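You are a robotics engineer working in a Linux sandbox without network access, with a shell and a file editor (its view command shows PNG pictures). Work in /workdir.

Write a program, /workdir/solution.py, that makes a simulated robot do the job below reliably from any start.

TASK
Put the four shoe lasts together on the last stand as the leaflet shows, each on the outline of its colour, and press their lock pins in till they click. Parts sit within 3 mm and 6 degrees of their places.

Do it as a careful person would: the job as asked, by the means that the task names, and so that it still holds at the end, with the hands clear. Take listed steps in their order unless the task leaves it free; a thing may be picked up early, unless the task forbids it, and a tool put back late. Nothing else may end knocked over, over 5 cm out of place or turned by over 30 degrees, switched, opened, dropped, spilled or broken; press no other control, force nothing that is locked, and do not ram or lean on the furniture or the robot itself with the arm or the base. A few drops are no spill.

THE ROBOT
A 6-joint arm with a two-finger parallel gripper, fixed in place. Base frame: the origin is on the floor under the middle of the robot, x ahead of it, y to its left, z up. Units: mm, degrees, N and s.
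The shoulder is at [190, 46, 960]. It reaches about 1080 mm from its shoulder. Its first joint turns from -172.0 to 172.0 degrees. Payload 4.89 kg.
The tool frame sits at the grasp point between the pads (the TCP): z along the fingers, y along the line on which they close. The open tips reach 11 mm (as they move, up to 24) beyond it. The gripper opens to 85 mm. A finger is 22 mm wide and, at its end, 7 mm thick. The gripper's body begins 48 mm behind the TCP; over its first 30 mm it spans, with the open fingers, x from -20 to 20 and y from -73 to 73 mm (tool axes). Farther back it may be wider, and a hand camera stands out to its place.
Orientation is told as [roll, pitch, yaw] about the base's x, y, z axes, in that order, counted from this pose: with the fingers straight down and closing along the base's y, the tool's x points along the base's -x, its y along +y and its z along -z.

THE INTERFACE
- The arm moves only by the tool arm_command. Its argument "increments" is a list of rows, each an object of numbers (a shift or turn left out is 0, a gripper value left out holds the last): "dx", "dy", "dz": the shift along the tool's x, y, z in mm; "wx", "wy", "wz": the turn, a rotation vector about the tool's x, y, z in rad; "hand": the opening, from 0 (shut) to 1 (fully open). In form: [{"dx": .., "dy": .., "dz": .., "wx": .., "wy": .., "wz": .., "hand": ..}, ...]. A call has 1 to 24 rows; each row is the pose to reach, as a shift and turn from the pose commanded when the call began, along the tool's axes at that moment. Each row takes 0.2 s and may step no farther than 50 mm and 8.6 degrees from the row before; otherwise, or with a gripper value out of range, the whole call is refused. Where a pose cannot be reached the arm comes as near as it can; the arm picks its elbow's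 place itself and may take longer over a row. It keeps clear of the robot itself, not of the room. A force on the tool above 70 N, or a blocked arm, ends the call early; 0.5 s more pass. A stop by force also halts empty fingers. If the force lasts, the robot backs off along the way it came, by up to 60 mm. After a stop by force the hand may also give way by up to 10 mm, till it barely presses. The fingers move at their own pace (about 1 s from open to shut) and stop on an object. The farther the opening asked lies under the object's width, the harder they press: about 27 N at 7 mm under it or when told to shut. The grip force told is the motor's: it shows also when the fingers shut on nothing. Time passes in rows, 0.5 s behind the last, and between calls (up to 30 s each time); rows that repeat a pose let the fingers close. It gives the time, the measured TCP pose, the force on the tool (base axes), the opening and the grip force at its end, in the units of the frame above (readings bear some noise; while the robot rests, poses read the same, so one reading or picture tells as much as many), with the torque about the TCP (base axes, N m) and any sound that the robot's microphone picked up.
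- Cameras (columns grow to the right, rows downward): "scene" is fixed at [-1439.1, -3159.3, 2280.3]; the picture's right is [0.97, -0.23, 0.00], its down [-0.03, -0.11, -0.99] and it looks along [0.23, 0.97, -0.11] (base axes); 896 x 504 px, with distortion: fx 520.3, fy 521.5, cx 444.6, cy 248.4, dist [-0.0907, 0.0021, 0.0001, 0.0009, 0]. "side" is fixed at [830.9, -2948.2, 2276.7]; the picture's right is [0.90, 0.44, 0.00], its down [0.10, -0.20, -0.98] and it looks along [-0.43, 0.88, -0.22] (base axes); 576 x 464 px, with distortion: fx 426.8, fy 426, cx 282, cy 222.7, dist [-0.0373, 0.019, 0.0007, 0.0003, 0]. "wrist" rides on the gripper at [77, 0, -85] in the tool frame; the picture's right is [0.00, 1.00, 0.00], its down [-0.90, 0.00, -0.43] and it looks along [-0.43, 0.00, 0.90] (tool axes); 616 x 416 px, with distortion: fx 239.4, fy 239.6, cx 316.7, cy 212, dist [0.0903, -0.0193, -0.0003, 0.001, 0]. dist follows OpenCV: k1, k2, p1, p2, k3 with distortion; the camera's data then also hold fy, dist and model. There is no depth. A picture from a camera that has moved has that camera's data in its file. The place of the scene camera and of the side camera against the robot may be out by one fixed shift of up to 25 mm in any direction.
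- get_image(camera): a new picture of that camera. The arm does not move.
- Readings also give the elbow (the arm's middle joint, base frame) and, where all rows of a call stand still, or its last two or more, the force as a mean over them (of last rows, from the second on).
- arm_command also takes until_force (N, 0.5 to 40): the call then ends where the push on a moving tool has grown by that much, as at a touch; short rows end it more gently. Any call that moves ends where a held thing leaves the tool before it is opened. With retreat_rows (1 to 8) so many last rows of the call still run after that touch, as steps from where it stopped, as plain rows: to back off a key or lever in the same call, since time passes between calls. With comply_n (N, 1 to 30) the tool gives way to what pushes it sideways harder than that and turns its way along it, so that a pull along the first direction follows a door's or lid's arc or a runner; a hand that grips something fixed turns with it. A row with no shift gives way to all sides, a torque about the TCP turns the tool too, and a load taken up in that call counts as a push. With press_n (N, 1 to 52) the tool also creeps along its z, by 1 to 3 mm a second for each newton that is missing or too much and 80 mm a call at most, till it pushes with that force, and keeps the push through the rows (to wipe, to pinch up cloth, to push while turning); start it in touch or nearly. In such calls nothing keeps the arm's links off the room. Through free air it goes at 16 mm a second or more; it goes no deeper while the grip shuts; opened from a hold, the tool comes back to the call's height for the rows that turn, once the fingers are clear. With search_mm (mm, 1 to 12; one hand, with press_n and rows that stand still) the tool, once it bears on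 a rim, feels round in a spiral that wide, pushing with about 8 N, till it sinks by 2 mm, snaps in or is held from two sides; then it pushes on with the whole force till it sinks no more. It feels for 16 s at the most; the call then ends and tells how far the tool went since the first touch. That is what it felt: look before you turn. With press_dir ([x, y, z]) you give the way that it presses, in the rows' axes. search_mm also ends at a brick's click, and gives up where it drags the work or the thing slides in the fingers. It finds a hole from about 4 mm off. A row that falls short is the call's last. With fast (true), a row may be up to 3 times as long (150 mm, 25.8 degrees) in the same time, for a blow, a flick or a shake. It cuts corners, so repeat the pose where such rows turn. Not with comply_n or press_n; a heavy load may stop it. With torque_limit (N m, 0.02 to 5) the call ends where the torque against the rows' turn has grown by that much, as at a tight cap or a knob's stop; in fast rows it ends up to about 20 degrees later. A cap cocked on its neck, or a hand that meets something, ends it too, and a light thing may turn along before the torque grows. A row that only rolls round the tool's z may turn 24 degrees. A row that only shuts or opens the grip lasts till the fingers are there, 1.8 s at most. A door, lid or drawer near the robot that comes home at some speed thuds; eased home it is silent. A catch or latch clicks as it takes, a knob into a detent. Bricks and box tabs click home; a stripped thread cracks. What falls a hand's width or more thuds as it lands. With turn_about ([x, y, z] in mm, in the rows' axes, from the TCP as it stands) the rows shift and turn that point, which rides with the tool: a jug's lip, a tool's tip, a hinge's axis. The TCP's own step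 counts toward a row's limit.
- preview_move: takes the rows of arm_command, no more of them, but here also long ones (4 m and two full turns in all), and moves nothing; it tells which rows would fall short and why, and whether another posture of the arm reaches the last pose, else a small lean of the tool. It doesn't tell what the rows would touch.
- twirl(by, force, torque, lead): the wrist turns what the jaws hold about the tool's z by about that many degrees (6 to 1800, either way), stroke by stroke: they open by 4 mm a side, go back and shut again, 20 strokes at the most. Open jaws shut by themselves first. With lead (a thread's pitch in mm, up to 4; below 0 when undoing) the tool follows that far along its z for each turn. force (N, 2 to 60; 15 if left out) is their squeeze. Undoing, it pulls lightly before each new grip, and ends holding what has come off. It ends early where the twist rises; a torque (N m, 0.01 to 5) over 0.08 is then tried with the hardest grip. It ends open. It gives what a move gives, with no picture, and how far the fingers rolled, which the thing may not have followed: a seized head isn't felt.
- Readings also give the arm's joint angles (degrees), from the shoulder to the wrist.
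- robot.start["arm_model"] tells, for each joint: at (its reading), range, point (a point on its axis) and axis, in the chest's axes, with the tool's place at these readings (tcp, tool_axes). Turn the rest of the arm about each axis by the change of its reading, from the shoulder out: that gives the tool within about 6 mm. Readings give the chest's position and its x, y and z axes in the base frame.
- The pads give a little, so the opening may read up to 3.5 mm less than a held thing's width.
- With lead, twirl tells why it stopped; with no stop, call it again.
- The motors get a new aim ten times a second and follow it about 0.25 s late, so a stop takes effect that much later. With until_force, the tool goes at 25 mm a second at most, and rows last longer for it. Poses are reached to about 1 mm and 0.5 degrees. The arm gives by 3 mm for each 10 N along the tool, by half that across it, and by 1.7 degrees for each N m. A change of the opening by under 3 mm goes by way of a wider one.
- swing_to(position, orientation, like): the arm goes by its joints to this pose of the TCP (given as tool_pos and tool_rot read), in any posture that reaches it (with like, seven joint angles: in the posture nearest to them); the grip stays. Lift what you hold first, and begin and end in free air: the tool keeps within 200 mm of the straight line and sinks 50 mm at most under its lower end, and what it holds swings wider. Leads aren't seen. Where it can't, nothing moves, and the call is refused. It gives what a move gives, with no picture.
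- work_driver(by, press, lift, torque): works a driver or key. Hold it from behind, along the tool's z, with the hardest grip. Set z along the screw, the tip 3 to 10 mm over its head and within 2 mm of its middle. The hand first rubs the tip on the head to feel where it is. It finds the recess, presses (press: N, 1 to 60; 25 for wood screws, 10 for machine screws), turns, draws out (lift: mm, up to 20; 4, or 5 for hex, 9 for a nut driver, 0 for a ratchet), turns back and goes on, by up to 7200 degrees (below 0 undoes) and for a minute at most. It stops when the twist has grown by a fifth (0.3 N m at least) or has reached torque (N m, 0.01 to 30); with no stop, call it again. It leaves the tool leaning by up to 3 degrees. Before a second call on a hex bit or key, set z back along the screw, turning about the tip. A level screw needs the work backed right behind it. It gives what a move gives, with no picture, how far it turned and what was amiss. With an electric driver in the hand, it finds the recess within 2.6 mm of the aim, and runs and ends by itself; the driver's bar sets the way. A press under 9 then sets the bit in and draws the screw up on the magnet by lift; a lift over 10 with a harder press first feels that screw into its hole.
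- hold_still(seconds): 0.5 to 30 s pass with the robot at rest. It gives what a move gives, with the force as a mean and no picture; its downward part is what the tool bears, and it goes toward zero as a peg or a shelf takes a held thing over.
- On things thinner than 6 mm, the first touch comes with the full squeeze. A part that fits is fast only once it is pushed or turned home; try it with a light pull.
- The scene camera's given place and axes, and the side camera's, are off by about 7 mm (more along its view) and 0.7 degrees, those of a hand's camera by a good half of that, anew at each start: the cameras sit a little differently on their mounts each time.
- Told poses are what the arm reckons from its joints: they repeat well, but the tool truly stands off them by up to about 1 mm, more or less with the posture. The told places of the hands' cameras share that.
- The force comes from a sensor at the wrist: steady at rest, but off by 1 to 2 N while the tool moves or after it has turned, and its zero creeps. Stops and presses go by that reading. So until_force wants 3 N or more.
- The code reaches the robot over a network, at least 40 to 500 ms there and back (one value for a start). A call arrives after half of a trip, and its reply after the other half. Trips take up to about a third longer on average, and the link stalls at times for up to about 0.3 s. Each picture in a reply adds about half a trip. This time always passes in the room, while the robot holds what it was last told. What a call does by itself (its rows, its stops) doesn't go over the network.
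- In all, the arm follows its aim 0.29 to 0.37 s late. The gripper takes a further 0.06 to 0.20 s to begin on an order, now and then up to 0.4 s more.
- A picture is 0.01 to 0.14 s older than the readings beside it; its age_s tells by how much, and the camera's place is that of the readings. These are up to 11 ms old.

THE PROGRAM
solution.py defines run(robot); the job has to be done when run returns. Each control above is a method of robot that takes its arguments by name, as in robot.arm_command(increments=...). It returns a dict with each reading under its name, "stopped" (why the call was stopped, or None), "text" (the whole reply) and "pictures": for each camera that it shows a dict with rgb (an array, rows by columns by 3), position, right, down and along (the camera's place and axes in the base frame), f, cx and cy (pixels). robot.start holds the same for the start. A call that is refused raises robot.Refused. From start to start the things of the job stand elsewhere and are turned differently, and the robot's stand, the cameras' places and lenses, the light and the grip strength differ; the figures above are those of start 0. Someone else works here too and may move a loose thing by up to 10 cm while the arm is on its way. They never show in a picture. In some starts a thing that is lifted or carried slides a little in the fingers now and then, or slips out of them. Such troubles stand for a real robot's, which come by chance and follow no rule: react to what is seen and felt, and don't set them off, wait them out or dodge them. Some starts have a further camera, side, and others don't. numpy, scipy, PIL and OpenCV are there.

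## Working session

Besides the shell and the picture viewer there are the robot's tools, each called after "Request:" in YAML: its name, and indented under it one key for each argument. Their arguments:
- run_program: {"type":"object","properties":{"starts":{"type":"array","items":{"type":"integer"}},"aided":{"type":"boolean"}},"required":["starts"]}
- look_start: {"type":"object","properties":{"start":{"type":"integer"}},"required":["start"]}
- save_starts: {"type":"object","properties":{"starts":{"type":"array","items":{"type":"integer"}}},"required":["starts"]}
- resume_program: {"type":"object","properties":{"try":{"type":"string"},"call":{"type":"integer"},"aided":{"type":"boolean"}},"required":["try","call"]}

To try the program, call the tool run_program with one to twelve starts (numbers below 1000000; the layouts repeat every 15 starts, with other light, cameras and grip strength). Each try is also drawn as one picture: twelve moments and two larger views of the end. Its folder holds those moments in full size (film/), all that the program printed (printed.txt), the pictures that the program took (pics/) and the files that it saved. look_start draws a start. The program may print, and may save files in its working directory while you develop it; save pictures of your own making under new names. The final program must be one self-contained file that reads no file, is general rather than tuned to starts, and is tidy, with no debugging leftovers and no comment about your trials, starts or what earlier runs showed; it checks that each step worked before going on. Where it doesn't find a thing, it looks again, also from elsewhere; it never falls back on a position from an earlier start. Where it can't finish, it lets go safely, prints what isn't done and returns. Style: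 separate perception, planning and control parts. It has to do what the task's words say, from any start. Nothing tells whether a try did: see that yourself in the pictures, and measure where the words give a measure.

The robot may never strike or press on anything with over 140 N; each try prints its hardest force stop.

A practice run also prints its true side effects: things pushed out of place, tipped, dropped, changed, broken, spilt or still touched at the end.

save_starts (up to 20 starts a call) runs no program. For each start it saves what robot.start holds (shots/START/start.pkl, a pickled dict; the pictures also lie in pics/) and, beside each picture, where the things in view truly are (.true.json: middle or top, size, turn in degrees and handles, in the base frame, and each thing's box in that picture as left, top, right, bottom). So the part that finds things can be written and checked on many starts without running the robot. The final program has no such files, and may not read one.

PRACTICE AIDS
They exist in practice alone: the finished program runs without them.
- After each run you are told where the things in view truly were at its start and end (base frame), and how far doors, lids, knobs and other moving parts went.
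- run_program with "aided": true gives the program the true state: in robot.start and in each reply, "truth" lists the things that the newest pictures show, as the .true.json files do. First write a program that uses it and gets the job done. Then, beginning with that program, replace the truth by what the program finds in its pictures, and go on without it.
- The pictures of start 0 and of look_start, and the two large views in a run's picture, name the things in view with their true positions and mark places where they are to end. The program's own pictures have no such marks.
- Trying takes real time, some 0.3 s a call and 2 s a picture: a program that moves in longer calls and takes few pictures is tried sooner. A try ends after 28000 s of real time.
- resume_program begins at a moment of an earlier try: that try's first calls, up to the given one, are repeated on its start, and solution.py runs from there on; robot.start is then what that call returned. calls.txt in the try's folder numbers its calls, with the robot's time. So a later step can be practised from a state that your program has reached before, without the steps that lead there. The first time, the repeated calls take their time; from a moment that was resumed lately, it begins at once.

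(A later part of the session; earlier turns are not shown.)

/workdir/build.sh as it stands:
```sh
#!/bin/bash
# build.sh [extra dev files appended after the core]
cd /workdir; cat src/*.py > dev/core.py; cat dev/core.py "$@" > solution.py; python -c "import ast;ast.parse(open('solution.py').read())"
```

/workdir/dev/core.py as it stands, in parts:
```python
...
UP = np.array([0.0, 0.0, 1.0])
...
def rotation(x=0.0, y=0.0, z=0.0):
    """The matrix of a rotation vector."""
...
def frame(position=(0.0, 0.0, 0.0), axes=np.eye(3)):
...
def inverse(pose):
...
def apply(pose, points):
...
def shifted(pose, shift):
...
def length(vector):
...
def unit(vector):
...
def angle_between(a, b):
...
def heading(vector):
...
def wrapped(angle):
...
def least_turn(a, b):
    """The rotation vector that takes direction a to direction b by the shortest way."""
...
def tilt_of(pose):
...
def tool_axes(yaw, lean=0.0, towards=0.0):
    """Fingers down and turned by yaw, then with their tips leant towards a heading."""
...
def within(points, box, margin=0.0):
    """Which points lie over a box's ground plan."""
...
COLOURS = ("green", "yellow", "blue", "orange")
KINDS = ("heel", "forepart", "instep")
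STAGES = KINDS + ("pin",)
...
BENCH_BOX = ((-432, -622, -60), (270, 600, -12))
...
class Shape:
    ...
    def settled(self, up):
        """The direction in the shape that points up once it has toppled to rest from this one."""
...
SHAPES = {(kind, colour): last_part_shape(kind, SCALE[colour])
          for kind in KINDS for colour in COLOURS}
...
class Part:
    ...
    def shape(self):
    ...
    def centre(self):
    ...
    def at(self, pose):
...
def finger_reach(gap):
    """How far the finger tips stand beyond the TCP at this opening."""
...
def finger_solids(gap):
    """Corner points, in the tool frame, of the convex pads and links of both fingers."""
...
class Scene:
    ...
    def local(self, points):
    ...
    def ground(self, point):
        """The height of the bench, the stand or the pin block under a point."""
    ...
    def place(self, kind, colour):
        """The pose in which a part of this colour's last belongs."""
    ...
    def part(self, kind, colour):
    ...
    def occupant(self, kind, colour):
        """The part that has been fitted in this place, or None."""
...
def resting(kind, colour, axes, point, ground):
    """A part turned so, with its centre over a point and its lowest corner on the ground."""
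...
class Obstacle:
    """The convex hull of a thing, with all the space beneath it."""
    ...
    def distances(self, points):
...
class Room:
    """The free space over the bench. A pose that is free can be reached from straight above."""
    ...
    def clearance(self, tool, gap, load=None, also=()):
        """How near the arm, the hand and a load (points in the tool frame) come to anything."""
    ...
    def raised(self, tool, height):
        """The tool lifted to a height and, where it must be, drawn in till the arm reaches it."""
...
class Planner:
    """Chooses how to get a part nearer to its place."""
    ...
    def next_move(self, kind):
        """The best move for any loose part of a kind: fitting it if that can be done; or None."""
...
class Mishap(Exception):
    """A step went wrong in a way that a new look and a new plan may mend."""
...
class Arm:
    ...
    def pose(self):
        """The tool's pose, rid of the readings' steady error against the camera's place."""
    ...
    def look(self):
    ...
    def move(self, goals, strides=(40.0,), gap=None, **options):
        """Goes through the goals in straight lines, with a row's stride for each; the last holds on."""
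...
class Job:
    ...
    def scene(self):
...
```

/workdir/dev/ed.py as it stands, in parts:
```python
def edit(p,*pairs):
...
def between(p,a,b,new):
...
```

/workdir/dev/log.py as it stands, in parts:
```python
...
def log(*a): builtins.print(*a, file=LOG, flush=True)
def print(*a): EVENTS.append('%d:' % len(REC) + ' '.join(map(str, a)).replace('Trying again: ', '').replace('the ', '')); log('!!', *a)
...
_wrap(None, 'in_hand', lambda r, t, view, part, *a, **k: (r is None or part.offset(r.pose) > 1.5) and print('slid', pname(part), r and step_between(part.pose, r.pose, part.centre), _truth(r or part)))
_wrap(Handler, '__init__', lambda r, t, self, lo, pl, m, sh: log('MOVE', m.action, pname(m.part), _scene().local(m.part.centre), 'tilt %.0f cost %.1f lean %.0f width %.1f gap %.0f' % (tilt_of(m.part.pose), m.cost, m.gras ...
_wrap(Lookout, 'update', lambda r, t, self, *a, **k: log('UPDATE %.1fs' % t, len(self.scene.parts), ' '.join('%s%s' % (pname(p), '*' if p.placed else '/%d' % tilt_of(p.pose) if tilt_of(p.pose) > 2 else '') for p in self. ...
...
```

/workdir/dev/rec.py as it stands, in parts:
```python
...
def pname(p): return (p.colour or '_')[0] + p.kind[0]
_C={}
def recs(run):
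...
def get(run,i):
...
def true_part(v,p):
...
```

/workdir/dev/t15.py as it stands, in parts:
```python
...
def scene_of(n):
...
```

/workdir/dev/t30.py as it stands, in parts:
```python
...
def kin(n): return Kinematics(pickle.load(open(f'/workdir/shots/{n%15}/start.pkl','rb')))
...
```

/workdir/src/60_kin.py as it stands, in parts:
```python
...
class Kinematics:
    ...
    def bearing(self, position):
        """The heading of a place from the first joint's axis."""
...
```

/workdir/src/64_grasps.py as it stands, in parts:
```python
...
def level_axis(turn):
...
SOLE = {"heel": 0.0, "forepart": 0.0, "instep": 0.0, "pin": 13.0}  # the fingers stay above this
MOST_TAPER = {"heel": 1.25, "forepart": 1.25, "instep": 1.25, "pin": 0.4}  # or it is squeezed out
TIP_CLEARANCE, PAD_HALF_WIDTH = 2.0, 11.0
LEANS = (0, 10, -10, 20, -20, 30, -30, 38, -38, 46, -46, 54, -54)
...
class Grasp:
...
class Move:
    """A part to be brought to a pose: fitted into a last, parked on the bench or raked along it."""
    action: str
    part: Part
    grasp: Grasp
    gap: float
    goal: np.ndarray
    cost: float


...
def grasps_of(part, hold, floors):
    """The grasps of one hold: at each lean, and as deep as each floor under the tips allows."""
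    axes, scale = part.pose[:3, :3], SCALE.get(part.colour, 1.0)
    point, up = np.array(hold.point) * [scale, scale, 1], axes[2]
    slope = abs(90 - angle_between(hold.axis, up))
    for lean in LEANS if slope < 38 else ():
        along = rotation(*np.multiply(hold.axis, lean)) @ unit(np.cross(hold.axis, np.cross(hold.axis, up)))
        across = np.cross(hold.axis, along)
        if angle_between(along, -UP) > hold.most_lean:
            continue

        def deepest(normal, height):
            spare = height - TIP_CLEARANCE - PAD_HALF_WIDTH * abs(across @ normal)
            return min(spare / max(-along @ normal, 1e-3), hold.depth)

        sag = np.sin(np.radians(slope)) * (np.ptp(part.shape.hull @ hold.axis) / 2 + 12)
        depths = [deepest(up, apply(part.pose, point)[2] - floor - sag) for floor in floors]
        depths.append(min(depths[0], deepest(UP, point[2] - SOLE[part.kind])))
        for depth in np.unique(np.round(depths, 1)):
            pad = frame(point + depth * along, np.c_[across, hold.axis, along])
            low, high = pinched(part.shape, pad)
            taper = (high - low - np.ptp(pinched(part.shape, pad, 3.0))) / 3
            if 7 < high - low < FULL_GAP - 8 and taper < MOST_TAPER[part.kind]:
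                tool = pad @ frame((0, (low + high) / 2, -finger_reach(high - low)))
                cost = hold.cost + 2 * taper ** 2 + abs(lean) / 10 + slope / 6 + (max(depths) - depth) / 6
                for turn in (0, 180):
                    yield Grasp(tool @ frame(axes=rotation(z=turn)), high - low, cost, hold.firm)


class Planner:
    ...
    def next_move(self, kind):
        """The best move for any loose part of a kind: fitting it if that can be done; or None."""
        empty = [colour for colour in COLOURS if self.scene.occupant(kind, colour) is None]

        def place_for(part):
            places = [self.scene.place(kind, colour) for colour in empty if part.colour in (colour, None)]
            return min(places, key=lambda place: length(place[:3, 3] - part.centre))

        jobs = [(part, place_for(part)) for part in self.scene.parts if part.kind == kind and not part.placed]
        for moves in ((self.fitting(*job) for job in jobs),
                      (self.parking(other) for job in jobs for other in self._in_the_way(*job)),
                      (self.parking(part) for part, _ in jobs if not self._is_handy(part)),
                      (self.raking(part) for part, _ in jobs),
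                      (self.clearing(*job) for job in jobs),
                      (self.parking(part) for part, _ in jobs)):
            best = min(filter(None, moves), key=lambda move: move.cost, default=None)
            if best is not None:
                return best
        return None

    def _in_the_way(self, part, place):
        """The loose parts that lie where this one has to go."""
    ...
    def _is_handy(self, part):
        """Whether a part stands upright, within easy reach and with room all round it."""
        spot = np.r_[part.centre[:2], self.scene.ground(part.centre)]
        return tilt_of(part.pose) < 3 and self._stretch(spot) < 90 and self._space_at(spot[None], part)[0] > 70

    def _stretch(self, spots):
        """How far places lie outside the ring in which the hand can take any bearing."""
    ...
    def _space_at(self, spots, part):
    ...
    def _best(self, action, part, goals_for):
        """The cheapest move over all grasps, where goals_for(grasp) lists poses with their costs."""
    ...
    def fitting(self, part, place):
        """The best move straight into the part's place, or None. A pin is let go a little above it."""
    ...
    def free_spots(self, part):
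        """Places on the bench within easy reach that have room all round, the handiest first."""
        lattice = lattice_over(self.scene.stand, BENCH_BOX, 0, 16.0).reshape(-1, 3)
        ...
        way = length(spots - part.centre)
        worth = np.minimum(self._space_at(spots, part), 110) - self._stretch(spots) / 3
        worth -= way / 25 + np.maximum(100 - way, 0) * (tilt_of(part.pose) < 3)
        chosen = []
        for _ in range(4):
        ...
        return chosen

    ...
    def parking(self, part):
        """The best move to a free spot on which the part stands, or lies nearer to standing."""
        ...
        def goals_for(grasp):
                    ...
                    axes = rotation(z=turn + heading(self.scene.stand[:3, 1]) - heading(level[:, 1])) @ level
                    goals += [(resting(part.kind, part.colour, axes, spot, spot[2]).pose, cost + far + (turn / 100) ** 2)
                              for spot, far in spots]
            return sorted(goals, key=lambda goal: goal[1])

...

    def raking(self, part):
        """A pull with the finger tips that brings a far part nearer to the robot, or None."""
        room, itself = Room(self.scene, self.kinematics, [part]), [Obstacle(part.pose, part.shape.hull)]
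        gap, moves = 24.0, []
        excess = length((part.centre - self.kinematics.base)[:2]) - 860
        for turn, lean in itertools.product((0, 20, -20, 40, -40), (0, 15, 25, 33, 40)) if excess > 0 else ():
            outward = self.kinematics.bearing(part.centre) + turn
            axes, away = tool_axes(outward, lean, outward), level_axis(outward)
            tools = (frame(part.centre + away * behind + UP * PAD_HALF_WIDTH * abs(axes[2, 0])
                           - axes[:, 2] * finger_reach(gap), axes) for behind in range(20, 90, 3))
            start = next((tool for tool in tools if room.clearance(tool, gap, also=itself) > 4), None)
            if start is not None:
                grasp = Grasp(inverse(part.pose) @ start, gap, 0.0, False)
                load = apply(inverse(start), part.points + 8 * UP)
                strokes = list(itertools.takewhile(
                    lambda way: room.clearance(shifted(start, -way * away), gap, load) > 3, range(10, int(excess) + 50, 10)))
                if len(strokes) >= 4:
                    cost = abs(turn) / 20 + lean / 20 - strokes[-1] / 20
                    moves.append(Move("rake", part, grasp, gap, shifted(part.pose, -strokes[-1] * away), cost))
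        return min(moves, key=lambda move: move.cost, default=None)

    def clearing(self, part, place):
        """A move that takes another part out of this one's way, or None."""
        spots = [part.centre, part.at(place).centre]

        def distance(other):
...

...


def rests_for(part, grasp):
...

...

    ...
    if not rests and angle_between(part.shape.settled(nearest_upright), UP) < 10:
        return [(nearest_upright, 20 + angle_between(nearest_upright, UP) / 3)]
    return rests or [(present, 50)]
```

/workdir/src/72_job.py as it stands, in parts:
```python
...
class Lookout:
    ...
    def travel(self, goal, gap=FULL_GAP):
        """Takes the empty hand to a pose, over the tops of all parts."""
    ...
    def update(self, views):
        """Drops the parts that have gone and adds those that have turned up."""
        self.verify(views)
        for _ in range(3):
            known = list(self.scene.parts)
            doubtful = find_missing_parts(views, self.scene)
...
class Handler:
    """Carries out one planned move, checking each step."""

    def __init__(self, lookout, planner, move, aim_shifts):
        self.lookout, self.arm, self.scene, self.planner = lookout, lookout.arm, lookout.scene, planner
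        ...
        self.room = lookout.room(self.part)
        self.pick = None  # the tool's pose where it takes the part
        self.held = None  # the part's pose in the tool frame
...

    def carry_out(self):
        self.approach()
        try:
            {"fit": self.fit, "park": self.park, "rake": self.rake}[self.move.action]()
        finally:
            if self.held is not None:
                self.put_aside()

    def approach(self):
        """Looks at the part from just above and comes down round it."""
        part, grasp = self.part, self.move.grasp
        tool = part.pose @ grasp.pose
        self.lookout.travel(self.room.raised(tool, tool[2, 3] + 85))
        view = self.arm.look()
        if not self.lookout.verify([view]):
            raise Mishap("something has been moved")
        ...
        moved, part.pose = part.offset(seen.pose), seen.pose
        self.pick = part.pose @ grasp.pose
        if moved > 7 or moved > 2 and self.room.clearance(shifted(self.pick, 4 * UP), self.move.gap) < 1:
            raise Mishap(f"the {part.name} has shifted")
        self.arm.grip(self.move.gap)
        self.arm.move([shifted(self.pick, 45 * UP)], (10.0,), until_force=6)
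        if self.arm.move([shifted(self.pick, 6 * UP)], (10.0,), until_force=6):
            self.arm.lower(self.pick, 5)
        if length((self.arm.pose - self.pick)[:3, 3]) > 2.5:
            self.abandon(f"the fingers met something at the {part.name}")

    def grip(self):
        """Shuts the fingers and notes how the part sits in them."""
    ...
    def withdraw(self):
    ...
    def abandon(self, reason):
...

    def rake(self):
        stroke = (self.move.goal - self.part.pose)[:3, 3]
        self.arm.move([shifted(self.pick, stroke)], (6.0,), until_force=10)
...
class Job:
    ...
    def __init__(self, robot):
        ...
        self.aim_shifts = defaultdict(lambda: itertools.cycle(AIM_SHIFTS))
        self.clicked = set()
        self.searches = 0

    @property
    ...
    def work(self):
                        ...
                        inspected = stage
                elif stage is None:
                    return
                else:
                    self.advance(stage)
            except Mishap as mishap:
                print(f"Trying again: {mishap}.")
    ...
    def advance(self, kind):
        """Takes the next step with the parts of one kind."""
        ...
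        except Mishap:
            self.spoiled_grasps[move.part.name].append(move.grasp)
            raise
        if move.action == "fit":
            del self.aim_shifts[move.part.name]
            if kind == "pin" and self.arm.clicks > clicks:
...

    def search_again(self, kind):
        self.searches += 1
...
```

View /workdir/m.png

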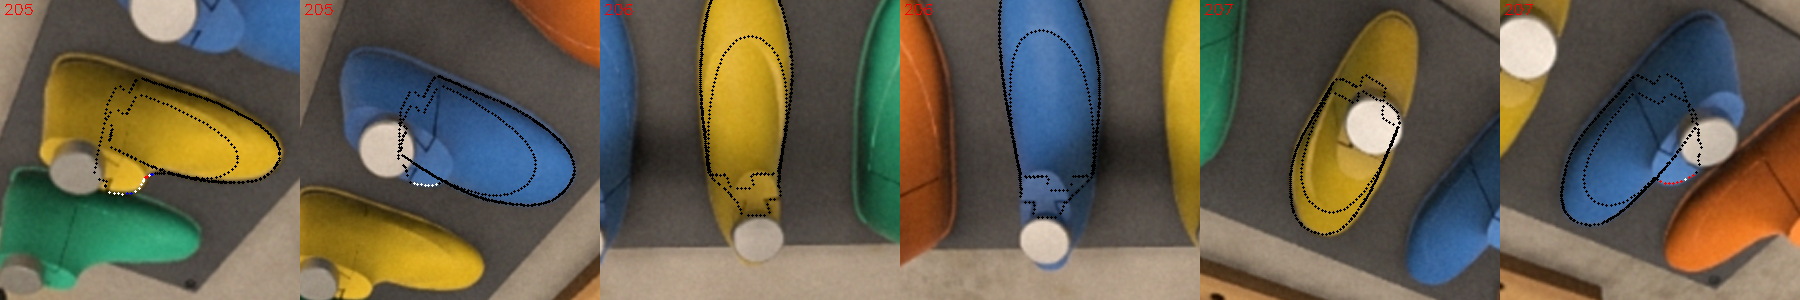

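```bash
cd /workdir/dev; export OMP_NUM_THREADS=1; cat > endoff.py <<'E'
from rec import *
import os
for f in sorted(sum([glob.glob(f'/workdir/runs/{a}*/rec.pk') for a in sys.argv[1:]],[])):
    run=f.split('/')[-2]; n=len(recs(run)); v,sc=get(run,n-1); out=[]
    if not v.truth: continue
    for p in sc.parts:
        if p.kind!='pin' and p.placed:
            t=true_part(v,p)
            if t is None: continue
            d=(sc.local(t.centre)-sc.local(p.centre)); out.append((round(abs(d[1]),1),pname(p),round(wrapped(heading(t.pose[:3,0])-heading(p.pose[:3,0])))))
    print(run[:3],run[9:],len(out),' '.join('%s:%s/%s'%(b,a,c) for a,b,c in sorted(out)[::-1][:2]),end=' | ')
    _C.clear() if 0 else None
    import rec; rec._C.clear()
E
python endoff.py 010 011 012 014 015 016 017
```

```text
011 61 12 bi:1.3/0 bf:1.1/0 | 011 63 9 yf:1.2/0 of:1.2/0 | 012 12 12 oi:1.0/1 yh:0.8/0 | 012 64 12 of:0.8/0 yh:0.7/0 | 012 66 12 yh:1.6/0 yi:1.5/0 | 012 67 12 yf:0.9/0 of:0.9/0 | 012 70 12 of:1.0/0 yh:0.9/0 | 012 900001 0  | 012 900007 0  | 012 900014 0  | 014 101 12 bh:1.4/0 yf:0.6/0 | 014 103 12 yi:0.7/0 oi:0.7/0 | 014 105 12 bf:1.1/0 bi:0.9/0 | 014 107 12 gi:6.0/-33 bi:1.1/-1 | 015 107 9 yi:276.0/45 gi:56.4/34 | 015 120 12 gi:1.2/-1 yf:0.7/0 | 015 121 12 of:1.0/0 bi:1.0/1 | 015 122 12 bi:0.4/-1 yi:0.3/0 | 015 123 3 gh:0.4/0 bh:0.3/0 | 015 124 12 yi:1.7/0 yh:1.7/0 | 015 125 12 yf:1.8/0 of:1.8/0 | 015 126 12 gf:1.1/1 yi:0.4/0 | 016 900017 12 yf:1.5/-1 bf:1.4/1 | 016 900018 12 oi:1.6/0 bi:1.2/0 | 016 900022 11 yf:6.8/-5 yi:3.3/-2 | 016 900026 12 gf:0.8/0 of:0.7/0 | 017 900031 12 yi:2.9/5 yf:1.9/1 | 017 900034 10 yf:1.1/0 oh:0.8/0 | 017 900038 7 of:0.7/0 yf:0.6/0 | 017 900040 12 of:2.4/-3 gf:2.3/2 | 
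```

```bash
cd /workdir; export OMP_NUM_THREADS=1; python - <<'E'
exec(open('dev/ed.py').read())
between('src/64_grasps.py','    def raking(self, part):','    def clearing(self','''    def raking(self, part):
        """A push with the finger tips that brings a part nearer to the robot or into the open, or None."""
        room, itself = Room(self.scene, self.kinematics, [part]), [Obstacle(part.pose, part.shape.hull)]
        foot, outward, moves = self._foot(part), self.kinematics.bearing(part.centre), []
        for turn, lean in itertools.product(range(0, 360, 20), (0, 15, 25, 33, 40)):
            axes, forward = tool_axes(outward + wrapped(2 * turn) / 2, lean, outward), level_axis(outward + turn)
            tips = np.r_[axes[:2, 2] * finger_reach(RAKE_GAP), (np.vstack(finger_solids(RAKE_GAP)) @ axes[2]).min()]
            tools = (frame(foot + 7 * UP - behind * forward - tips, axes) for behind in range(20, 90, 3))
            start = next((tool for tool in tools if room.clearance(tool, RAKE_GAP, also=itself) > 4), None)
            if start is None:
                continue
            load = apply(inverse(start), (part.points + part.centre) / 2)
            strokes = list(itertools.takewhile(lambda way: room.clearance(shifted(start, way), RAKE_GAP, load) > 3,
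                                               np.arange(10, 170, 10)[:, None] * forward))[3:-2]
            gains = self._worth(foot + np.vstack([0 * forward] + strokes), part)
            moves += [Move("rake", part, Grasp(inverse(part.pose) @ start, RAKE_GAP, 0.0, False), RAKE_GAP,
                           shifted(part.pose, stroke), lean / 10 + length(stroke) / 8 - gain)
                      for stroke, gain in zip(strokes, gains[1:] - gains[0]) if gain > 10]
        return min(moves, key=lambda move: move.cost, default=None)

    def squaring(self, part):
        """A squeeze that sets a fitted part straight in the play of its joint, or None."""
        return self._best("square", part, lambda grasp: [(part.pose, grasp.lean / 5)] if grasp.firm else [])

''')
edit('src/64_grasps.py',
('''        worth = np.minimum(self._space_at(spots, part), 110) - self._stretch(spots) / 3
        worth -= way / 25 + np.maximum(100 - way, 0) * (tilt_of(part.pose) < 3)
''','''        worth = self._worth(spots, part) - way / 25 - np.maximum(100 - way, 0) * (tilt_of(part.pose) < 3)
'''),
('''        spot = np.r_[part.centre[:2], self.scene.ground(part.centre)]
        return tilt_of(part.pose) < 3 and self._stretch(spot) < 90 and self._space_at(spot[None], part)[0] > 70
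''','''        spot = self._foot(part)
        return tilt_of(part.pose) < 3 and self._stretch(spot) < 90 and self._space_at(spot[None], part)[0] > 70

    def _foot(self, part):
        return np.r_[part.centre[:2], self.scene.ground(part.centre)]

    def _worth(self, spots, part):
        """How good places are for gripping a part: free all round and within easy reach."""
        return np.minimum(self._space_at(spots, part), 110) - self._stretch(spots) / 3
'''),
('''        for moves in ((self.fitting(*job) for job in jobs),
                      (self.parking(other) for job in jobs for other in self._in_the_way(*job)),
                      (self.parking(part) for part, _ in jobs if not self._is_handy(part)),
                      (self.raking(part) for part, _ in jobs),
                      (self.clearing(*job) for job in jobs),
''','''        awkward = [part for part, _ in jobs if not self._is_handy(part)]
        for moves in ((self.fitting(*job) for job in jobs),
                      (self.parking(other) for job in jobs for other in self._in_the_way(*job)),
                      (self.parking(part) for part in awkward),
                      (self.raking(part) for part in awkward if self._stretch(part.centre) > 100),
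                      (self.clearing(*job) for job in jobs),
                      (self.raking(part) for part in awkward),
'''),
('TIP_CLEARANCE, PAD_HALF_WIDTH = 2.0, 11.0','TIP_CLEARANCE, PAD_HALF_WIDTH, RAKE_GAP = 2.0, 11.0, 24.0'),
('"""A part to be brought to a pose: fitted into a last, parked on the bench or raked along it."""','"""A part to be brought to a pose: fitted into a last, squared in it, parked or raked on the bench."""'),
)
E
cat dev/ed.py; cat dev/t15.py; cat src/60_kin.py
```

```text
def edit(p,*pairs):
    p='/workdir/'+p; s=open(p).read()
    for a,b in pairs:
        assert s.count(a)==1,(p,a,s.count(a)); s=s.replace(a,b)
    open(p,'w').write(s)
def between(p,a,b,new):
    p='/workdir/'+p; s=open(p).read(); i=s.index(a); j=len(s) if b is None else s.index(b,i)
    open(p,'w').write(s[:i]+new+s[j:])
from data import *
import sys
L=pickle.load(open('layouts.pk','rb'))
def scene_of(n):
    l=L[n]; sc=Scene(levelled(l['stand'])); sc.leaflet=l['leaflet']; sc.block=l['block']; sc.parts=[Part(k,c,p) for k,c,p,t in l['parts']]
    return sc,Kinematics(pickle.load(open(f'/workdir/shots/{n}/start.pkl','rb')))
def desc(m,room,t):
    g=m.grasp; tool=m.part.pose@g.pose; load=apply(inverse(g.pose),m.part.shape.hull)
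    t1=time.time(); r=room.route(tool,shifted(m.goal@g.pose,UP*((ENTRY[m.part.kind] if (m.action=='fit') else 0)+20)),g.width,load)
    s='%s%s:%s c%.0f'%((m.part.colour or ' ')[0],m.part.kind[0],m.action,m.cost)
    if g.lean>1: s+=' l%d'%g.lean
    ax=abs(wrapped(2*(heading(g.pose[:3,1])-(0 if m.part.kind=='heel' else 90))))/2
    if ax>1 and m.part.kind!='pin': s+=' ax%d'%ax
    if m.gap-g.width<14: s+=' op%d'%(m.gap-g.width)
    if r is None: s+=' NOROUTE'
    elif len(r)>3: s+=' via'
    if time.time()-t>2: s+=' %.0f+%.0fs'%(t1-t,time.time()-t1)
    return s if len(s)>9 or m.cost>4 else ''
if __name__=='__main__':
  for n in map(int,sys.argv[1:]):
    sc,kin=scene_of(n); pl=Planner(sc,kin,defaultdict(list)); out=[]; T=time.time()
    for kind in STAGES:
        for it in range(9):
            if all(sc.occupant(kind,c) for c in COLOURS): break
            t=time.time(); m=pl.next_move(kind)
            if not m: out.append('STUCK %s'%kind); break
            out.append(desc(m,Room(sc,kin,[m.part]),t))
            m.part.pose=m.goal; m.part.placed=(m.action=='fit')
    print(n,'%.0fs'%(time.time()-T),' | '.join(filter(None,out)),flush=True)
# ======================================================================================
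# Planning: the arm's reach
# ======================================================================================

class Kinematics:
    """Closed-form joint angles of the arm in its elbow-up posture."""

    def __init__(self, start):
        model = start["arm_model"]
        point, axis = np.array(model["point"]), np.array(model["axis"])
        self.base = np.array(start["chest position"]) + point[0]
        self.upper_arm = length(np.cross(point[3] - point[1], axis[1]))
        self.forearm = length(np.cross(point[4] - point[3], axis[1]))
        self.side_offset = (point[5] - point[0]) @ axis[1]
        self.wrist_link = abs((point[6] - point[5]) @ axis[5])
        self.hand_length = (np.array(model["tcp"]) - point[5]) @ axis[6]
        self.roll_limit = model["range"][6][1] - 3.0

    def solve(self, tool):
        """The last joint's angle and points along the wrist and forearm, or None if out of reach."""
        x_axis, y_axis, z_axis = tool[:3, :3].T
        wrist = tool[:3, 3] - self.hand_length * z_axis - self.base
        if length(wrist[:2]) < 270:
            return None
        first = heading(wrist) - np.degrees(np.arcsin(self.side_offset / length(wrist[:2])))
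        ahead, left, _ = rotation(z=first).T
        link = unit(np.cross(z_axis, left))
        joint = wrist - self.wrist_link * link - self.side_offset * left
        a, b, span = self.upper_arm, self.forearm, length(joint)
        bend = np.degrees(np.arccos(np.clip((span ** 2 - a * a - b * b) / (2 * a * b), -1, 1)))
        if not 18 < bend < 152 or abs(z_axis @ left) > 0.93 or joint @ ahead < 150:
            return None
        raised = np.arctan2(joint[2], joint @ ahead) + np.arccos((span ** 2 + a * a - b * b) / (2 * a * span))
        elbow = a * (np.cos(raised) * ahead + np.sin(raised) * UP)
        roll = np.degrees(np.arctan2(y_axis @ link, -x_axis @ link))
        spots = [wrist, wrist - self.wrist_link * link, joint + 60 * left, joint,
                 0.75 * joint + 0.25 * elbow]
        return roll, np.array(spots) + self.base

    def reaches(self, tool, spare=0.0):
        solution = self.solve(tool)
        return solution is not None and abs(solution[0]) <= self.roll_limit - spare

    def bearing(self, position):
        """The heading of a place from the first joint's axis."""
        return heading(position - self.base)

    def neutral_yaw(self, position):
        """The yaw of a downward tool at which the last joint stands in its middle."""
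        distance = max(length((position - self.base)[:2]), 2 * self.side_offset)
        return self.bearing(position) - np.degrees(np.arcsin(self.side_offset / distance))

    def coordinates(self, tool):
        """Position, lean and yaw; the yaw is unwrapped so that it tells the last joint's side."""
        lean = least_turn(-UP, tool[:3, 2])
        yaw = heading(-rotation(*lean).T @ tool[:3, 0])
        solution = self.solve(tool)
        near = self.neutral_yaw(tool[:3, 3]) - (solution[0] if solution else 0.0)
        return np.r_[tool[:3, 3], lean[:2], near + wrapped(yaw - near)]

    def between(self, start, goal, stride=40.0, turn=7.5):
        """Poses from just after start to goal that never roll the last joint past its stops."""
        a, b = self.coordinates(start), self.coordinates(goal)
        angle = length((b - a)[3:5]) + abs((b - a)[5])
        count = max(1, int(np.ceil(max(length((b - a)[:3]) / stride, angle / turn) - 1e-6)))
        return [frame(c[:3], rotation(c[3], c[4]) @ tool_axes(c[5]))
                for c in np.linspace(a, b, count + 1)[1:]]


def looking_at(target, axes, distance, slant=12.0):
    """The tool pose whose camera sees a target at this distance, slanted to the tool's z."""
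    ray = rotation(y=-slant) @ UP
    return frame(target - axes @ (CAMERA_ON_TOOL[:3, 3] + distance * ray), axes)
```

```bash
cd /workdir; export OMP_NUM_THREADS=1; python - <<'E'
exec(open('dev/ed.py').read())
edit('src/72_job.py',
('''        """Drops the parts that have gone and adds those that have turned up."""
''','''        """Drops the parts that have gone and adds those that have turned up."""
        if not views:
            return
'''),
('''    def carry_out(self):
        self.approach()
        try:
            {"fit": self.fit, "park": self.park, "rake": self.rake}[self.move.action]()
''','''    def carry_out(self):
        self.lookout.travel(self.room.raised(self.pick, self.pick[2, 3] + 85))
        if not self.part.placed:
            self.take_aim()
        self.come_down()
        try:
            {"fit": self.fit, "square": self.square, "park": self.park, "rake": self.rake}[self.move.action]()
'''),
('''        self.pick = None  # the tool's pose where it takes the part''','''        self.pick = self.part.pose @ move.grasp.pose  # the tool's pose where it takes the part'''),
('''    def approach(self):
        """Looks at the part from just above and comes down round it."""
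        part, grasp = self.part, self.move.grasp
        tool = part.pose @ grasp.pose
        self.lookout.travel(self.room.raised(tool, tool[2, 3] + 85))
        view = self.arm.look()
''','''    def take_aim(self):
        """Measures the part once more, from just above it."""
        part, view = self.part, self.arm.look()
'''),
('''        self.pick = part.pose @ grasp.pose
''','''        self.pick = part.pose @ self.move.grasp.pose
'''),
('''            raise Mishap(f"the {part.name} has shifted")
''','''            raise Mishap(f"the {part.name} has shifted")

    def come_down(self):
        """Lowers the open fingers round the part."""
'''),
('''            self.abandon(f"the fingers met something at the {part.name}")''','''            self.abandon(f"the fingers met something at the {self.part.name}")'''),
('''    def rake(self):
''','''    def square(self):
        self.arm.grip(0)
        width = self.arm.gap
        self.arm.grip(max(self.move.gap, width + 6))
        if abs(width - self.move.grasp.width) > 6.5:
            self.abandon(f"the {self.part.name} is not felt in its place")
        self.withdraw()

    def rake(self):
'''),
('''        self.clicked = set()
''','''        self.clicked = set()
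        self.askew = []  # fitted parts that may have been knocked aside in their joints
'''),
('''                elif stage is None:
                    return
                else:
                    self.advance(stage)
''','''                elif stage is not None:
                    self.advance(stage)
                elif self.askew:
                    inspected = STAGES[-1]
                    self.square_up()
                else:
                    return
'''),
('''            self.spoiled_grasps[move.part.name].append(move.grasp)
''','''            self.spoiled_grasps[move.part.name].append(move.grasp)
            self.askew = [(sort, colour) for colour in COLOURS for sort in KINDS[1:]
                          if self.scene.occupant(sort, colour) or (sort, colour) == (kind, move.part.colour)]
'''),
('''    def search_again(self, kind):''','''    def square_up(self):
        """Sets straight the parts on which something may have fallen."""
        planner = Planner(self.scene, self.arm.kinematics, self.spoiled_grasps)
        while self.askew:
            move = planner.squaring(self.scene.occupant(*self.askew.pop(0)))
            if move is not None:
                Handler(self.lookout, planner, move).carry_out()

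    def search_again(self, kind):'''),
('def __init__(self, lookout, planner, move, aim_shifts):','def __init__(self, lookout, planner, move, aim_shifts=()):'),
)
edit('dev/log.py',('lambda r, t, self, lo, pl, m, sh:','lambda r, t, self, lo, pl, m, sh=0:'))
E
./build.sh dev/log.py dev/chaos.py; cd dev; cat > t32.py <<'E'
from t30 import *
import t15
def d(m): return m and '%s c%.1f lean%.0f w%.0f gap%.0f tip%s'%(pname(m.part),m.cost,m.grasp.lean,m.grasp.width,m.gap,apply(m.grasp.pose,(0,0,finger_reach(m.grasp.width))))
for n in range(15):
    sc,K=t15.scene_of(n); sc.parts=[Part(k,c if k!='pin' else None,sc.place(k,c),True,True) for k in STAGES for c in COLOURS]
    pl=Planner(sc,K,defaultdict(list)); t=time.time()
    ms=[pl.squaring(p) for p in sc.parts if p.kind in KINDS[1:]]
    print(n,'%.0fs'%(time.time()-t),[d(m) for m in ms] if n==0 else [m and round(m.cost) for m in ms])
for run,i,k,c in ((900038,104,'forepart','green'),('015_start123',55,'heel','orange')):
    v,sc=get(run,i); K=kin(int(str(run).split('start')[-1])); pl=Planner(sc,K,defaultdict(list)); t=time.time()
    for it in range(3):
        m=pl.next_move(k) if it else pl.raking(sc.part(k,c))
        if not m: print('none'); break
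        print('%.0fs'%(time.time()-t),m.action,d(m),sc.local(m.part.centre),sc.local(m.part.at(m.goal).centre),angle_between((m.part.pose@m.grasp.pose)[:3,2],-UP)); m.part.pose=m.goal
E
python t32.py
```

```text
0 2s ['gf c1.8 lean0 w47 gap62 tip[41.09  0.15  2.  ]', 'yf c0.5 lean0 w50 gap65 tip[43.55  0.15  2.  ]', 'bf c0.3 lean0 w53 gap68 tip[46.    0.16  2.  ]', 'of c1.4 lean0 w55 gap70 tip[48.45  0.17  2.  ]', 'gi c2.3 lean0 w38 gap60 tip[16.97 -0.08  2.  ]', 'yi c2.4 lean0 w41 gap56 tip[17.99 -0.08  2.  ]', 'bi c2.5 lean0 w43 gap58 tip[19.   -0.09  2.  ]', 'oi c2.7 lean0 w45 gap60 tip[20.01 -0.09  2.  ]']
1 1s [2, 0, 0, 1, 2, 2, 3, 3]
2 1s [2, 0, 0, 1, 2, 2, 3, 3]
3 1s [2, 0, 0, 1, 2, 2, 3, 3]
4 1s [2, 0, 0, 1, 2, 2, 3, 3]
5 1s [2, 0, 0, 1, 2, 2, 3, 3]
6 1s [2, 0, 0, 1, 2, 2, 3, 3]
7 1s [2, 0, 0, 1, 2, 2, 3, 3]
8 1s [2, 0, 0, 1, 2, 2, 3, 3]
9 1s [2, 0, 0, 1, 2, 2, 3, 3]
10 1s [2, 0, 0, 1, 2, 2, 3, 3]
11 1s [2, 0, 0, 1, 2, 2, 3, 3]
12 1s [2, 0, 0, 1, 2, 2, 3, 3]
13 1s [2, 0, 0, 1, 2, 2, 3, 3]
14 1s [2, 0, 0, 1, 2, 2, 3, 3]
2s rake gf c-11.4 lean146 w24 gap24 tip[106.48 -17.06   5.78] [-152.44   19.1     0.58] [-142.55  -70.35    0.58] 32.999999999999986
3s park gf c51.5 lean125 w47 gap57 tip[37.49  0.15 11.52] [-142.55  -70.35    0.58] [  72.   -294.     37.22] 54.00571197102077
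3s fit gf c8.1 lean25 w47 gap62 tip[40.    0.15  6.64] [  72.   -294.     37.22] [  40.73 -131.41   10.48] 46.0
none
```

```bash
cd /workdir/dev; export OMP_NUM_THREADS=1; cat > t33.py <<'E'
from t30 import *
import t15
def case(seed):
    rng=np.random.default_rng(seed); sc,K=t15.scene_of(seed%15); si=rng.integers(4); kind=STAGES[si]
    for p in sc.parts:
        if STAGES.index(p.kind)<si: p.pose,p.placed,p.home=sc.place(p.kind,p.colour),True,True
    ps=[p for p in sc.parts if p.kind==kind]; rng.shuffle(ps); cols=list(COLOURS); rng.shuffle(cols)
    for p,c in zip(ps[1:],cols[1:]): p.pose,p.placed,p.home=sc.place(kind,p.colour or c),True,True
    p=ps[0]; a,b=p.centre,sc.place(kind,p.colour or cols[0])[:3,3]; room=Room(sc,K,[p])
    for _ in range(300):
        spot=a+(b-a)*rng.random()**2+np.r_[rng.normal(0,30,2),0]
        ways=[UP]+p.shape.fallen_ways; up=p.shape.settled(unit(rng.normal(size=3)))
        q=resting(kind,p.colour,rotation(z=rng.uniform(0,360))@rotation(*least_turn(up,UP)),spot,sc.ground(spot))
        if min(o.distances(apply(q.pose,q.shape.skin[::5])+UP*.5).min() for o in room.obstacles)>0 and within(sc.local(q.centre),BENCH_BOX): break
    p.pose=q.pose; return sc,K,p
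if __name__=='__main__':
  for seed in range(*map(int,sys.argv[1:3])):
    sc,K,p=case(seed); pl=Planner(sc,K,defaultdict(list)); out='%d %s %s t%d r%d:'%(seed,pname(p),sc.local(p.centre).round(),tilt_of(p.pose),length((p.centre-K.base)[:2])); t=time.time()
    for it in range(7):
        m=pl.next_move(p.kind)
        if not m: out+=' STUCK'; break
        out+=' '+m.action+('' if m.part is p else '-'+pname(m.part)); m.part.pose=m.goal
        if m.action=='fit': break
        if m.action=='park':
            q=m.part; up=q.shape.settled(q.pose[2,:3]); q.pose=resting(q.kind,q.colour,rotation(*least_turn(q.pose[:3,:3]@up,UP))@q.pose[:3,:3],q.centre,sc.ground(q.centre)).pose
    else: out+=' LOOP'
    print(out,'%.0fs'%(time.time()-t),flush=True)
E
timeout 560 python t33.py 0 150 > mc1.txt & timeout 560 python t33.py 150 300 > mc2.txt; wait; cat mc1.txt mc2.txt | wc -l; cat mc1.txt mc2.txt | grep "STUCK\|LOOP"; cat mc1.txt mc2.txt | grep -c rake
```

```text
300
14 gh [   2. -434.   25.] t179 r716: park park park park park park park LOOP 8s
42 gh [ 226. -324.   25.] t179 r490: park park park park park park park LOOP 10s
66 _p [ 74. -84.  12.] t68 r630: STUCK 5s
113 gf [-97. -33.  -0.] t179 r801: park park park park park park park LOOP 4s
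118 yf [ -78. -334.   -0.] t179 r869: park park park park park park park LOOP 4s
133 bi [-83.  10.   6.] t104 r842: STUCK 5s
136 _p [67.  3. 12.] t68 r458: STUCK 6s
147 bh [  55. -162.   37.] t179 r604: park park park park park park park LOOP 9s
158 gf [-88.  -8.  -0.] t179 r792: park park park park park park park LOOP 4s
167 _p [76. -4. 12.] t89 r641: STUCK 8s
180 gh [-146. -383.    3.] t95 r854: park park park park park park park LOOP 3s
188 bf [ 77. 313.  -0.] t179 r717: park park park park park park park LOOP 5s
190 of [-193. -390.   -0.] t179 r871: park park park park park park park LOOP 4s
195 yf [  -1. -222.   -0.] t179 r670: park park park park park park park LOOP 4s
199 of [ 75. 135.  12.] t179 r641: park park park park park park park LOOP 5s
222 gf [-281.  404.   -1.] t0 r1054: park-bi STUCK 1s
223 yf [ -77. -267.   -0.] t179 r850: park park park park park park park LOOP 4s
233 gh [ -57. -524.    3.] t95 r904: park park park park park park park LOOP 3s
250 bf [ 20. 387.  -0.] t179 r853: park park park park park park park LOOP 4s
251 yh [-60. 213.   4.] t95 r884: park park park park park park park LOOP 3s
268 oi [-43. 172.  28.] t90 r837: park-_p STUCK 4s
272 gh [-108. -111.    3.] t95 r812: park park park park park park park LOOP 4s
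280 of [-118.  -49.   -0.] t179 r783: park park park park park park park LOOP 3s
288 yh [-274.  259.   25.] t179 r906: park park park park park park park LOOP 10s
9
```

```bash
cd /workdir/dev; export OMP_NUM_THREADS=1; cat > t34.py <<'E'
from t33 import *
for k in KINDS: print(k,[(u.round(2).tolist(),round(angle_between(u,UP))) for u in SHAPES[k,'green'].fallen_ways])
for seed in map(int,sys.argv[1:]):
    sc,K,p=case(seed); pl=Planner(sc,K,defaultdict(list)); out='%d %s t%d:'%(seed,pname(p),tilt_of(p.pose))
    for it in range(4):
        m=pl.next_move(p.kind)
        if not m: out+=' STUCK'; break
        m.part.pose=m.goal; out+=' %s(c%.0f lean%.0f ax%s->t%d r%d'%(m.action,m.cost,m.grasp.lean,'xyz'[abs(m.grasp.pose[:3,1]).argmax()],tilt_of(m.goal),length((m.part.centre-K.base)[:2]))
        if m.action=='fit': break
        if m.action=='park':
            q=m.part; up=q.shape.settled(q.pose[2,:3]); q.pose=resting(q.kind,q.colour,rotation(*least_turn(q.pose[:3,:3]@up,UP))@q.pose[:3,:3],q.centre,sc.ground(q.centre)).pose
            out+=' up%s)'%q.pose[2,:3]
    print(out)
E
python t34.py 14 147 113 188 195 180 251 272
```

```text
heel [([0.19, -0.98, -0.09], 95), ([0.19, 0.98, -0.09], 95), ([-1.0, 0.0, 0.0], 90), ([-0.0, -0.0, -1.0], 180)]
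forepart [([-0.0, -0.0, -1.0], 180)]
instep [([-0.04, 0.97, -0.23], 103), ([-0.03, -0.98, -0.22], 103), ([1.0, -0.0, 0.0], 90)]
14 gh t179: park(c51 lean180 axx->t179 r607 up[ 0. -0. -1.]) park(c50 lean180 axx->t179 r607 up[ 0. -0. -1.]) park(c50 lean180 axx->t179 r607 up[ 0. -0. -1.]) park(c50 lean180 axx->t179 r607 up[ 0. -0. -1.])
147 bh t179: park(c52 lean180 axx->t179 r614 up[ 0.  0. -1.]) park(c50 lean180 axx->t179 r614 up[ 0.  0. -1.]) park(c50 lean180 axx->t179 r614 up[ 0.  0. -1.]) park(c50 lean180 axx->t179 r614 up[ 0.  0. -1.])
113 gf t179: park(c55 lean160 axy->t179 r683 up[-0. -0. -1.]) park(c50 lean180 axy->t179 r683 up[-0. -0. -1.]) park(c50 lean180 axy->t179 r683 up[-0. -0. -1.]) park(c50 lean180 axy->t179 r683 up[-0. -0. -1.])
188 bf t179: park(c50 lean180 axy->t179 r697 up[ 0. -0. -1.]) park(c50 lean180 axy->t179 r697 up[ 0. -0. -1.]) park(c50 lean180 axy->t179 r697 up[ 0. -0. -1.]) park(c50 lean180 axy->t179 r697 up[ 0. -0. -1.])
195 yf t179: park(c53 lean180 axy->t179 r604 up[-0.  0. -1.]) park(c50 lean180 axy->t179 r604 up[-0.  0. -1.]) park(c50 lean180 axy->t179 r604 up[-0.  0. -1.]) park(c50 lean180 axy->t179 r604 up[-0.  0. -1.])
180 gh t95: park(c53 lean95 axx->t95 r753 up[ 0.19 -0.98 -0.09]) park(c52 lean95 axx->t95 r753 up[ 0.19 -0.98 -0.09]) park(c52 lean95 axx->t95 r753 up[ 0.19 -0.98 -0.09]) park(c52 lean95 axx->t95 r753 up[ 0.19 -0.98 -0.09])
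251 yh t95: park(c57 lean95 axx->t95 r811 up[ 0.19 -0.98 -0.09]) park(c54 lean95 axx->t95 r811 up[ 0.19 -0.98 -0.09]) park(c54 lean95 axx->t95 r811 up[ 0.19 -0.98 -0.09]) park(c54 lean95 axx->t95 r811 up[ 0.19 -0.98 -0.09])
272 gh t95: park(c55 lean95 axx->t95 r788 up[ 0.2  -0.98 -0.09]) park(c54 lean95 axx->t95 r788 up[ 0.2  -0.98 -0.09]) park(c54 lean95 axx->t95 r788 up[ 0.2  -0.98 -0.09]) park(c54 lean95 axx->t95 r788 up[ 0.2  -0.98 -0.09])
```

```bash
cd /workdir; export OMP_NUM_THREADS=1; python - <<'E'
exec(open('dev/ed.py').read())
edit('src/64_grasps.py',
('return rests or [(present, 50)]','return rests or [(present, 100)]'),
('''        depths.append(min(depths[0], deepest(UP, point[2] - SOLE[part.kind])))
''','''        depths.append(min(depths[0], deepest(UP, point[2] - SOLE[part.kind])))
        if up[2] < -0.5:  # upside down, it may have to be laid on its side first
            depths.append(min(depths[0], 2))
'''),
('''                    goals += [(resting(part.kind, part.colour, axes, spot, spot[2]).pose, cost + far + (turn / 100) ** 2)
                              for spot, far in spots]
''','''                    for spot, far in spots:
                        # A lying part is easiest to raise when its top points at the robot.
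                        averted = 1 + axes[:, 2] @ level_axis(self.kinematics.bearing(spot))
                        goals.append((resting(part.kind, part.colour, axes, spot, spot[2]).pose,
                                      cost + far + (turn / 100) ** 2 + 8 * averted * length(up[:2])))
'''))
E
./build.sh dev/log.py dev/chaos.py; cd dev; python t34.py 14 147 113 188 195 180 251 272 233 288| tail -n +4
```

```text
14 gh t179: park(c28 lean126 axx->t94 r655 up[ 0.19  0.98 -0.09]) park(c12 lean49 axx->t0 r655 up[0. 0. 1.]) fit(c0 lean0 axx->t0 r669
147 bh t179: park(c27 lean126 axx->t95 r614 up[ 0.19  0.98 -0.1 ]) park(c12 lean50 axx->t0 r614 up[-0. -0.  1.]) fit(c1 lean0 axx->t0 r684
113 gf t179: park(c57 lean134 axy->t79 r640 up[ 0. -0.  1.]) fit(c0 lean0 axy->t0 r670
188 bf t179: park(c52 lean126 axy->t72 r631 up[0. 0. 1.]) fit(c0 lean0 axy->t0 r663
195 yf t179: park(c59 lean134 axy->t79 r615 up[ 0. -0.  1.]) fit(c0 lean0 axy->t0 r612
180 gh t95: park(c106 lean95 axx->t95 r753 up[ 0.19 -0.98 -0.09]) park(c12 lean49 axx->t0 r596 up[-0.  0.  1.]) fit(c0 lean0 axx->t0 r672
251 yh t95: park(c109 lean95 axx->t95 r798 up[ 0.19 -0.98 -0.09]) park(c15 lean41 axx->t0 r798 up[ 0. -0.  1.]) fit(c0 lean0 axx->t0 r775
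272 gh t95: park(c109 lean95 axx->t95 r788 up[ 0.2  -0.98 -0.09]) park(c14 lean49 axx->t0 r788 up[-0. -0.  1.]) fit(c0 lean0 axx->t0 r720
233 gh t95: park(c107 lean105 axx->t95 r761 up[ 0.19 -0.98 -0.09]) park(c12 lean41 axx->t0 r748 up[-0. -0.  1.]) fit(c0 lean0 axx->t0 r727
288 yh t179: park(c102 lean180 axx->t179 r573 up[ 0. -0. -1.]) park(c26 lean134 axx->t95 r573 up[ 0.19 -0.98 -0.09]) park(c12 lean41 axx->t0 r573 up[0. 0. 1.]) fit(c0 lean0 axx->t0 r660
```

```bash
cd /workdir; export OMP_NUM_THREADS=1; python - <<'E'
exec(open('dev/ed.py').read())
between('src/64_grasps.py','    def raking(self, part):','    def squaring(self','''    def raking(self, part):
        """A push with the finger tips that brings a part nearer to the robot or into the open, or None."""
        room, itself = Room(self.scene, self.kinematics, [part]), [Obstacle(part.pose, part.shape.hull)]
        foot, outward, moves = self._foot(part), self.kinematics.bearing(part.centre), []
        courses = heading(self.scene.stand[:3, 0]) + np.arange(0, 360, 15)
        for course, lean, gap in itertools.product(courses, (0, 15, 25, 33, 40), (24, 0)):
            axes, forward = tool_axes(outward + wrapped(2 * (course - outward)) / 2, lean, outward), level_axis(course)
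            tips = np.r_[axes[:2, 2] * finger_reach(gap), (np.vstack(finger_solids(gap)) @ axes[2]).min()]
            tools = (frame(foot + 7 * UP - behind * forward - tips, axes) for behind in range(20, 90, 3))
            start = next((tool for tool in tools if room.clearance(tool, gap, also=itself) > 3), None)
            if start is None or gap > 0 and part.kind == "pin":
                continue
            core = apply(inverse(start), (part.points + part.centre) / 2)
            strokes = list(itertools.takewhile(lambda way: room.clearance(shifted(start, way), gap, core) > 2,
                                               np.arange(10, 170, 10)[:, None] * forward))[3:-2]
            worths = self._worth(foot + np.vstack([np.zeros(3)] + strokes), part)
            moves += [Move("rake", part, Grasp(inverse(part.pose) @ start, gap, 0.0, False), gap,
                           shifted(part.pose, stroke), lean / 10 + length(stroke) / 8 - gap - gain)
                      for stroke, gain in zip(strokes, worths[1:] - worths[0]) if gain > 10]
        return min(moves, key=lambda move: move.cost, default=None)

''')
edit('src/64_grasps.py',('TIP_CLEARANCE, PAD_HALF_WIDTH, RAKE_GAP = 2.0, 11.0, 24.0','TIP_CLEARANCE, PAD_HALF_WIDTH = 2.0, 11.0'),
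('''        """How good places are for gripping a part: free all round and within easy reach."""
        return np.minimum(self._space_at(spots, part), 110) - self._stretch(spots) / 3
''','''        """How good places are for a part: free all round, within easy reach and far from the edge."""
        worth = np.minimum(self._space_at(spots, part), 110) - self._stretch(spots) / 3
        return worth - np.maximum(self.scene.local(spots)[:, 0] - BENCH_BOX[1][0] + 100, 0)
'''))
E
./build.sh dev/log.py dev/chaos.py; cd dev; timeout 560 python t33.py 0 200 > mc1.txt & timeout 560 python t33.py 200 400 > mc2.txt; wait; cat mc1.txt mc2.txt | wc -l; cat mc1.txt mc2.txt | grep "STUCK\|LOOP\|rake"
```

```text
400
17 oi [ 43. 493.   7.] t105 r911: rake park park fit 7s
28 yi [-17. 280.   5.] t103 r854: park-_p rake park park fit 10s
40 yi [-153.  386.    5.] t103 r988: rake park fit 4s
41 oi [-72. 209.   7.] t105 r893: rake park fit 6s
66 _p [ 74. -84.  12.] t68 r630: rake fit 8s
110 oi [-65. 257.   7.] t105 r862: rake park park fit 8s
115 yi [-124.  403.    5.] t103 r974: rake park park fit 7s
133 bi [-83.  10.   6.] t104 r842: STUCK 14s
136 _p [67.  3. 12.] t68 r458: rake STUCK 20s
167 _p [76. -4. 12.] t89 r641: rake fit 11s
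175 yi [-161.  424.   10.] t140 r1016: rake park park park fit 5s
222 gf [-281.  404.   -1.] t0 r1054: park-bi STUCK 3s
268 oi [-43. 172.  28.] t90 r837: park-_p STUCK 7s
270 oi [-191.  347.    7.] t105 r949: rake park fit 5s
278 yi [-246.  323.    5.] t103 r1015: rake park park fit 3s
308 yi [-236.  280.    5.] t103 r991: rake rake rake park park fit 17s
364 oi [-291.  273.    7.] t104 r1028: STUCK 3s
373 oi [-31. 271.   7.] t106 r862: rake park fit 8s
379 oi [-231.  244.    7.] t105 r963: rake STUCK 6s
```

```bash
cd /workdir; export OMP_NUM_THREADS=1; python - <<'E'
exec(open('dev/ed.py').read())
edit('src/64_grasps.py',('''        return [(nearest_upright, 20 + angle_between(nearest_upright, UP) / 3)]
    return rests or [(present, 100)]''','''        rests = [(nearest_upright, 20 + angle_between(nearest_upright, UP) / 3)]
    return rests + [(present, 100)]'''))
E
./build.sh dev/log.py dev/chaos.py; cd dev; (for s in 17 28 41 133 136 222; do python t33.py $s $((s+1)); done) > mc1.txt & (for s in 268 364 379 110 308 373; do python t33.py $s $((s+1)); done; python t15.py 0 1 2 3 4 5 6 7 8 9 10 11 12 13 14 | grep -c "STUCK\|NOROUTE") > mc2.txt; wait; cat mc1.txt mc2.txt
```

```text
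17 oi [ 43. 493.   7.] t105 r911: rake park park fit 8s
28 yi [-17. 280.   5.] t103 r854: park park park fit 5s
41 oi [-72. 209.   7.] t105 r893: rake park fit 7s
133 bi [-83.  10.   6.] t104 r842: STUCK 12s
136 _p [67.  3. 12.] t68 r458: rake STUCK 18s
222 gf [-281.  404.   -1.] t0 r1054: park-bi STUCK 4s
268 oi [-43. 172.  28.] t90 r837: park park fit 3s
364 oi [-291.  273.    7.] t104 r1028: STUCK 3s
379 oi [-231.  244.    7.] t105 r963: rake STUCK 5s
110 oi [-65. 257.   7.] t105 r862: rake park park fit 9s
308 yi [-236.  280.    5.] t103 r991: rake park park park fit 7s
373 oi [-31. 271.   7.] t106 r862: park park park fit 4s
0
```

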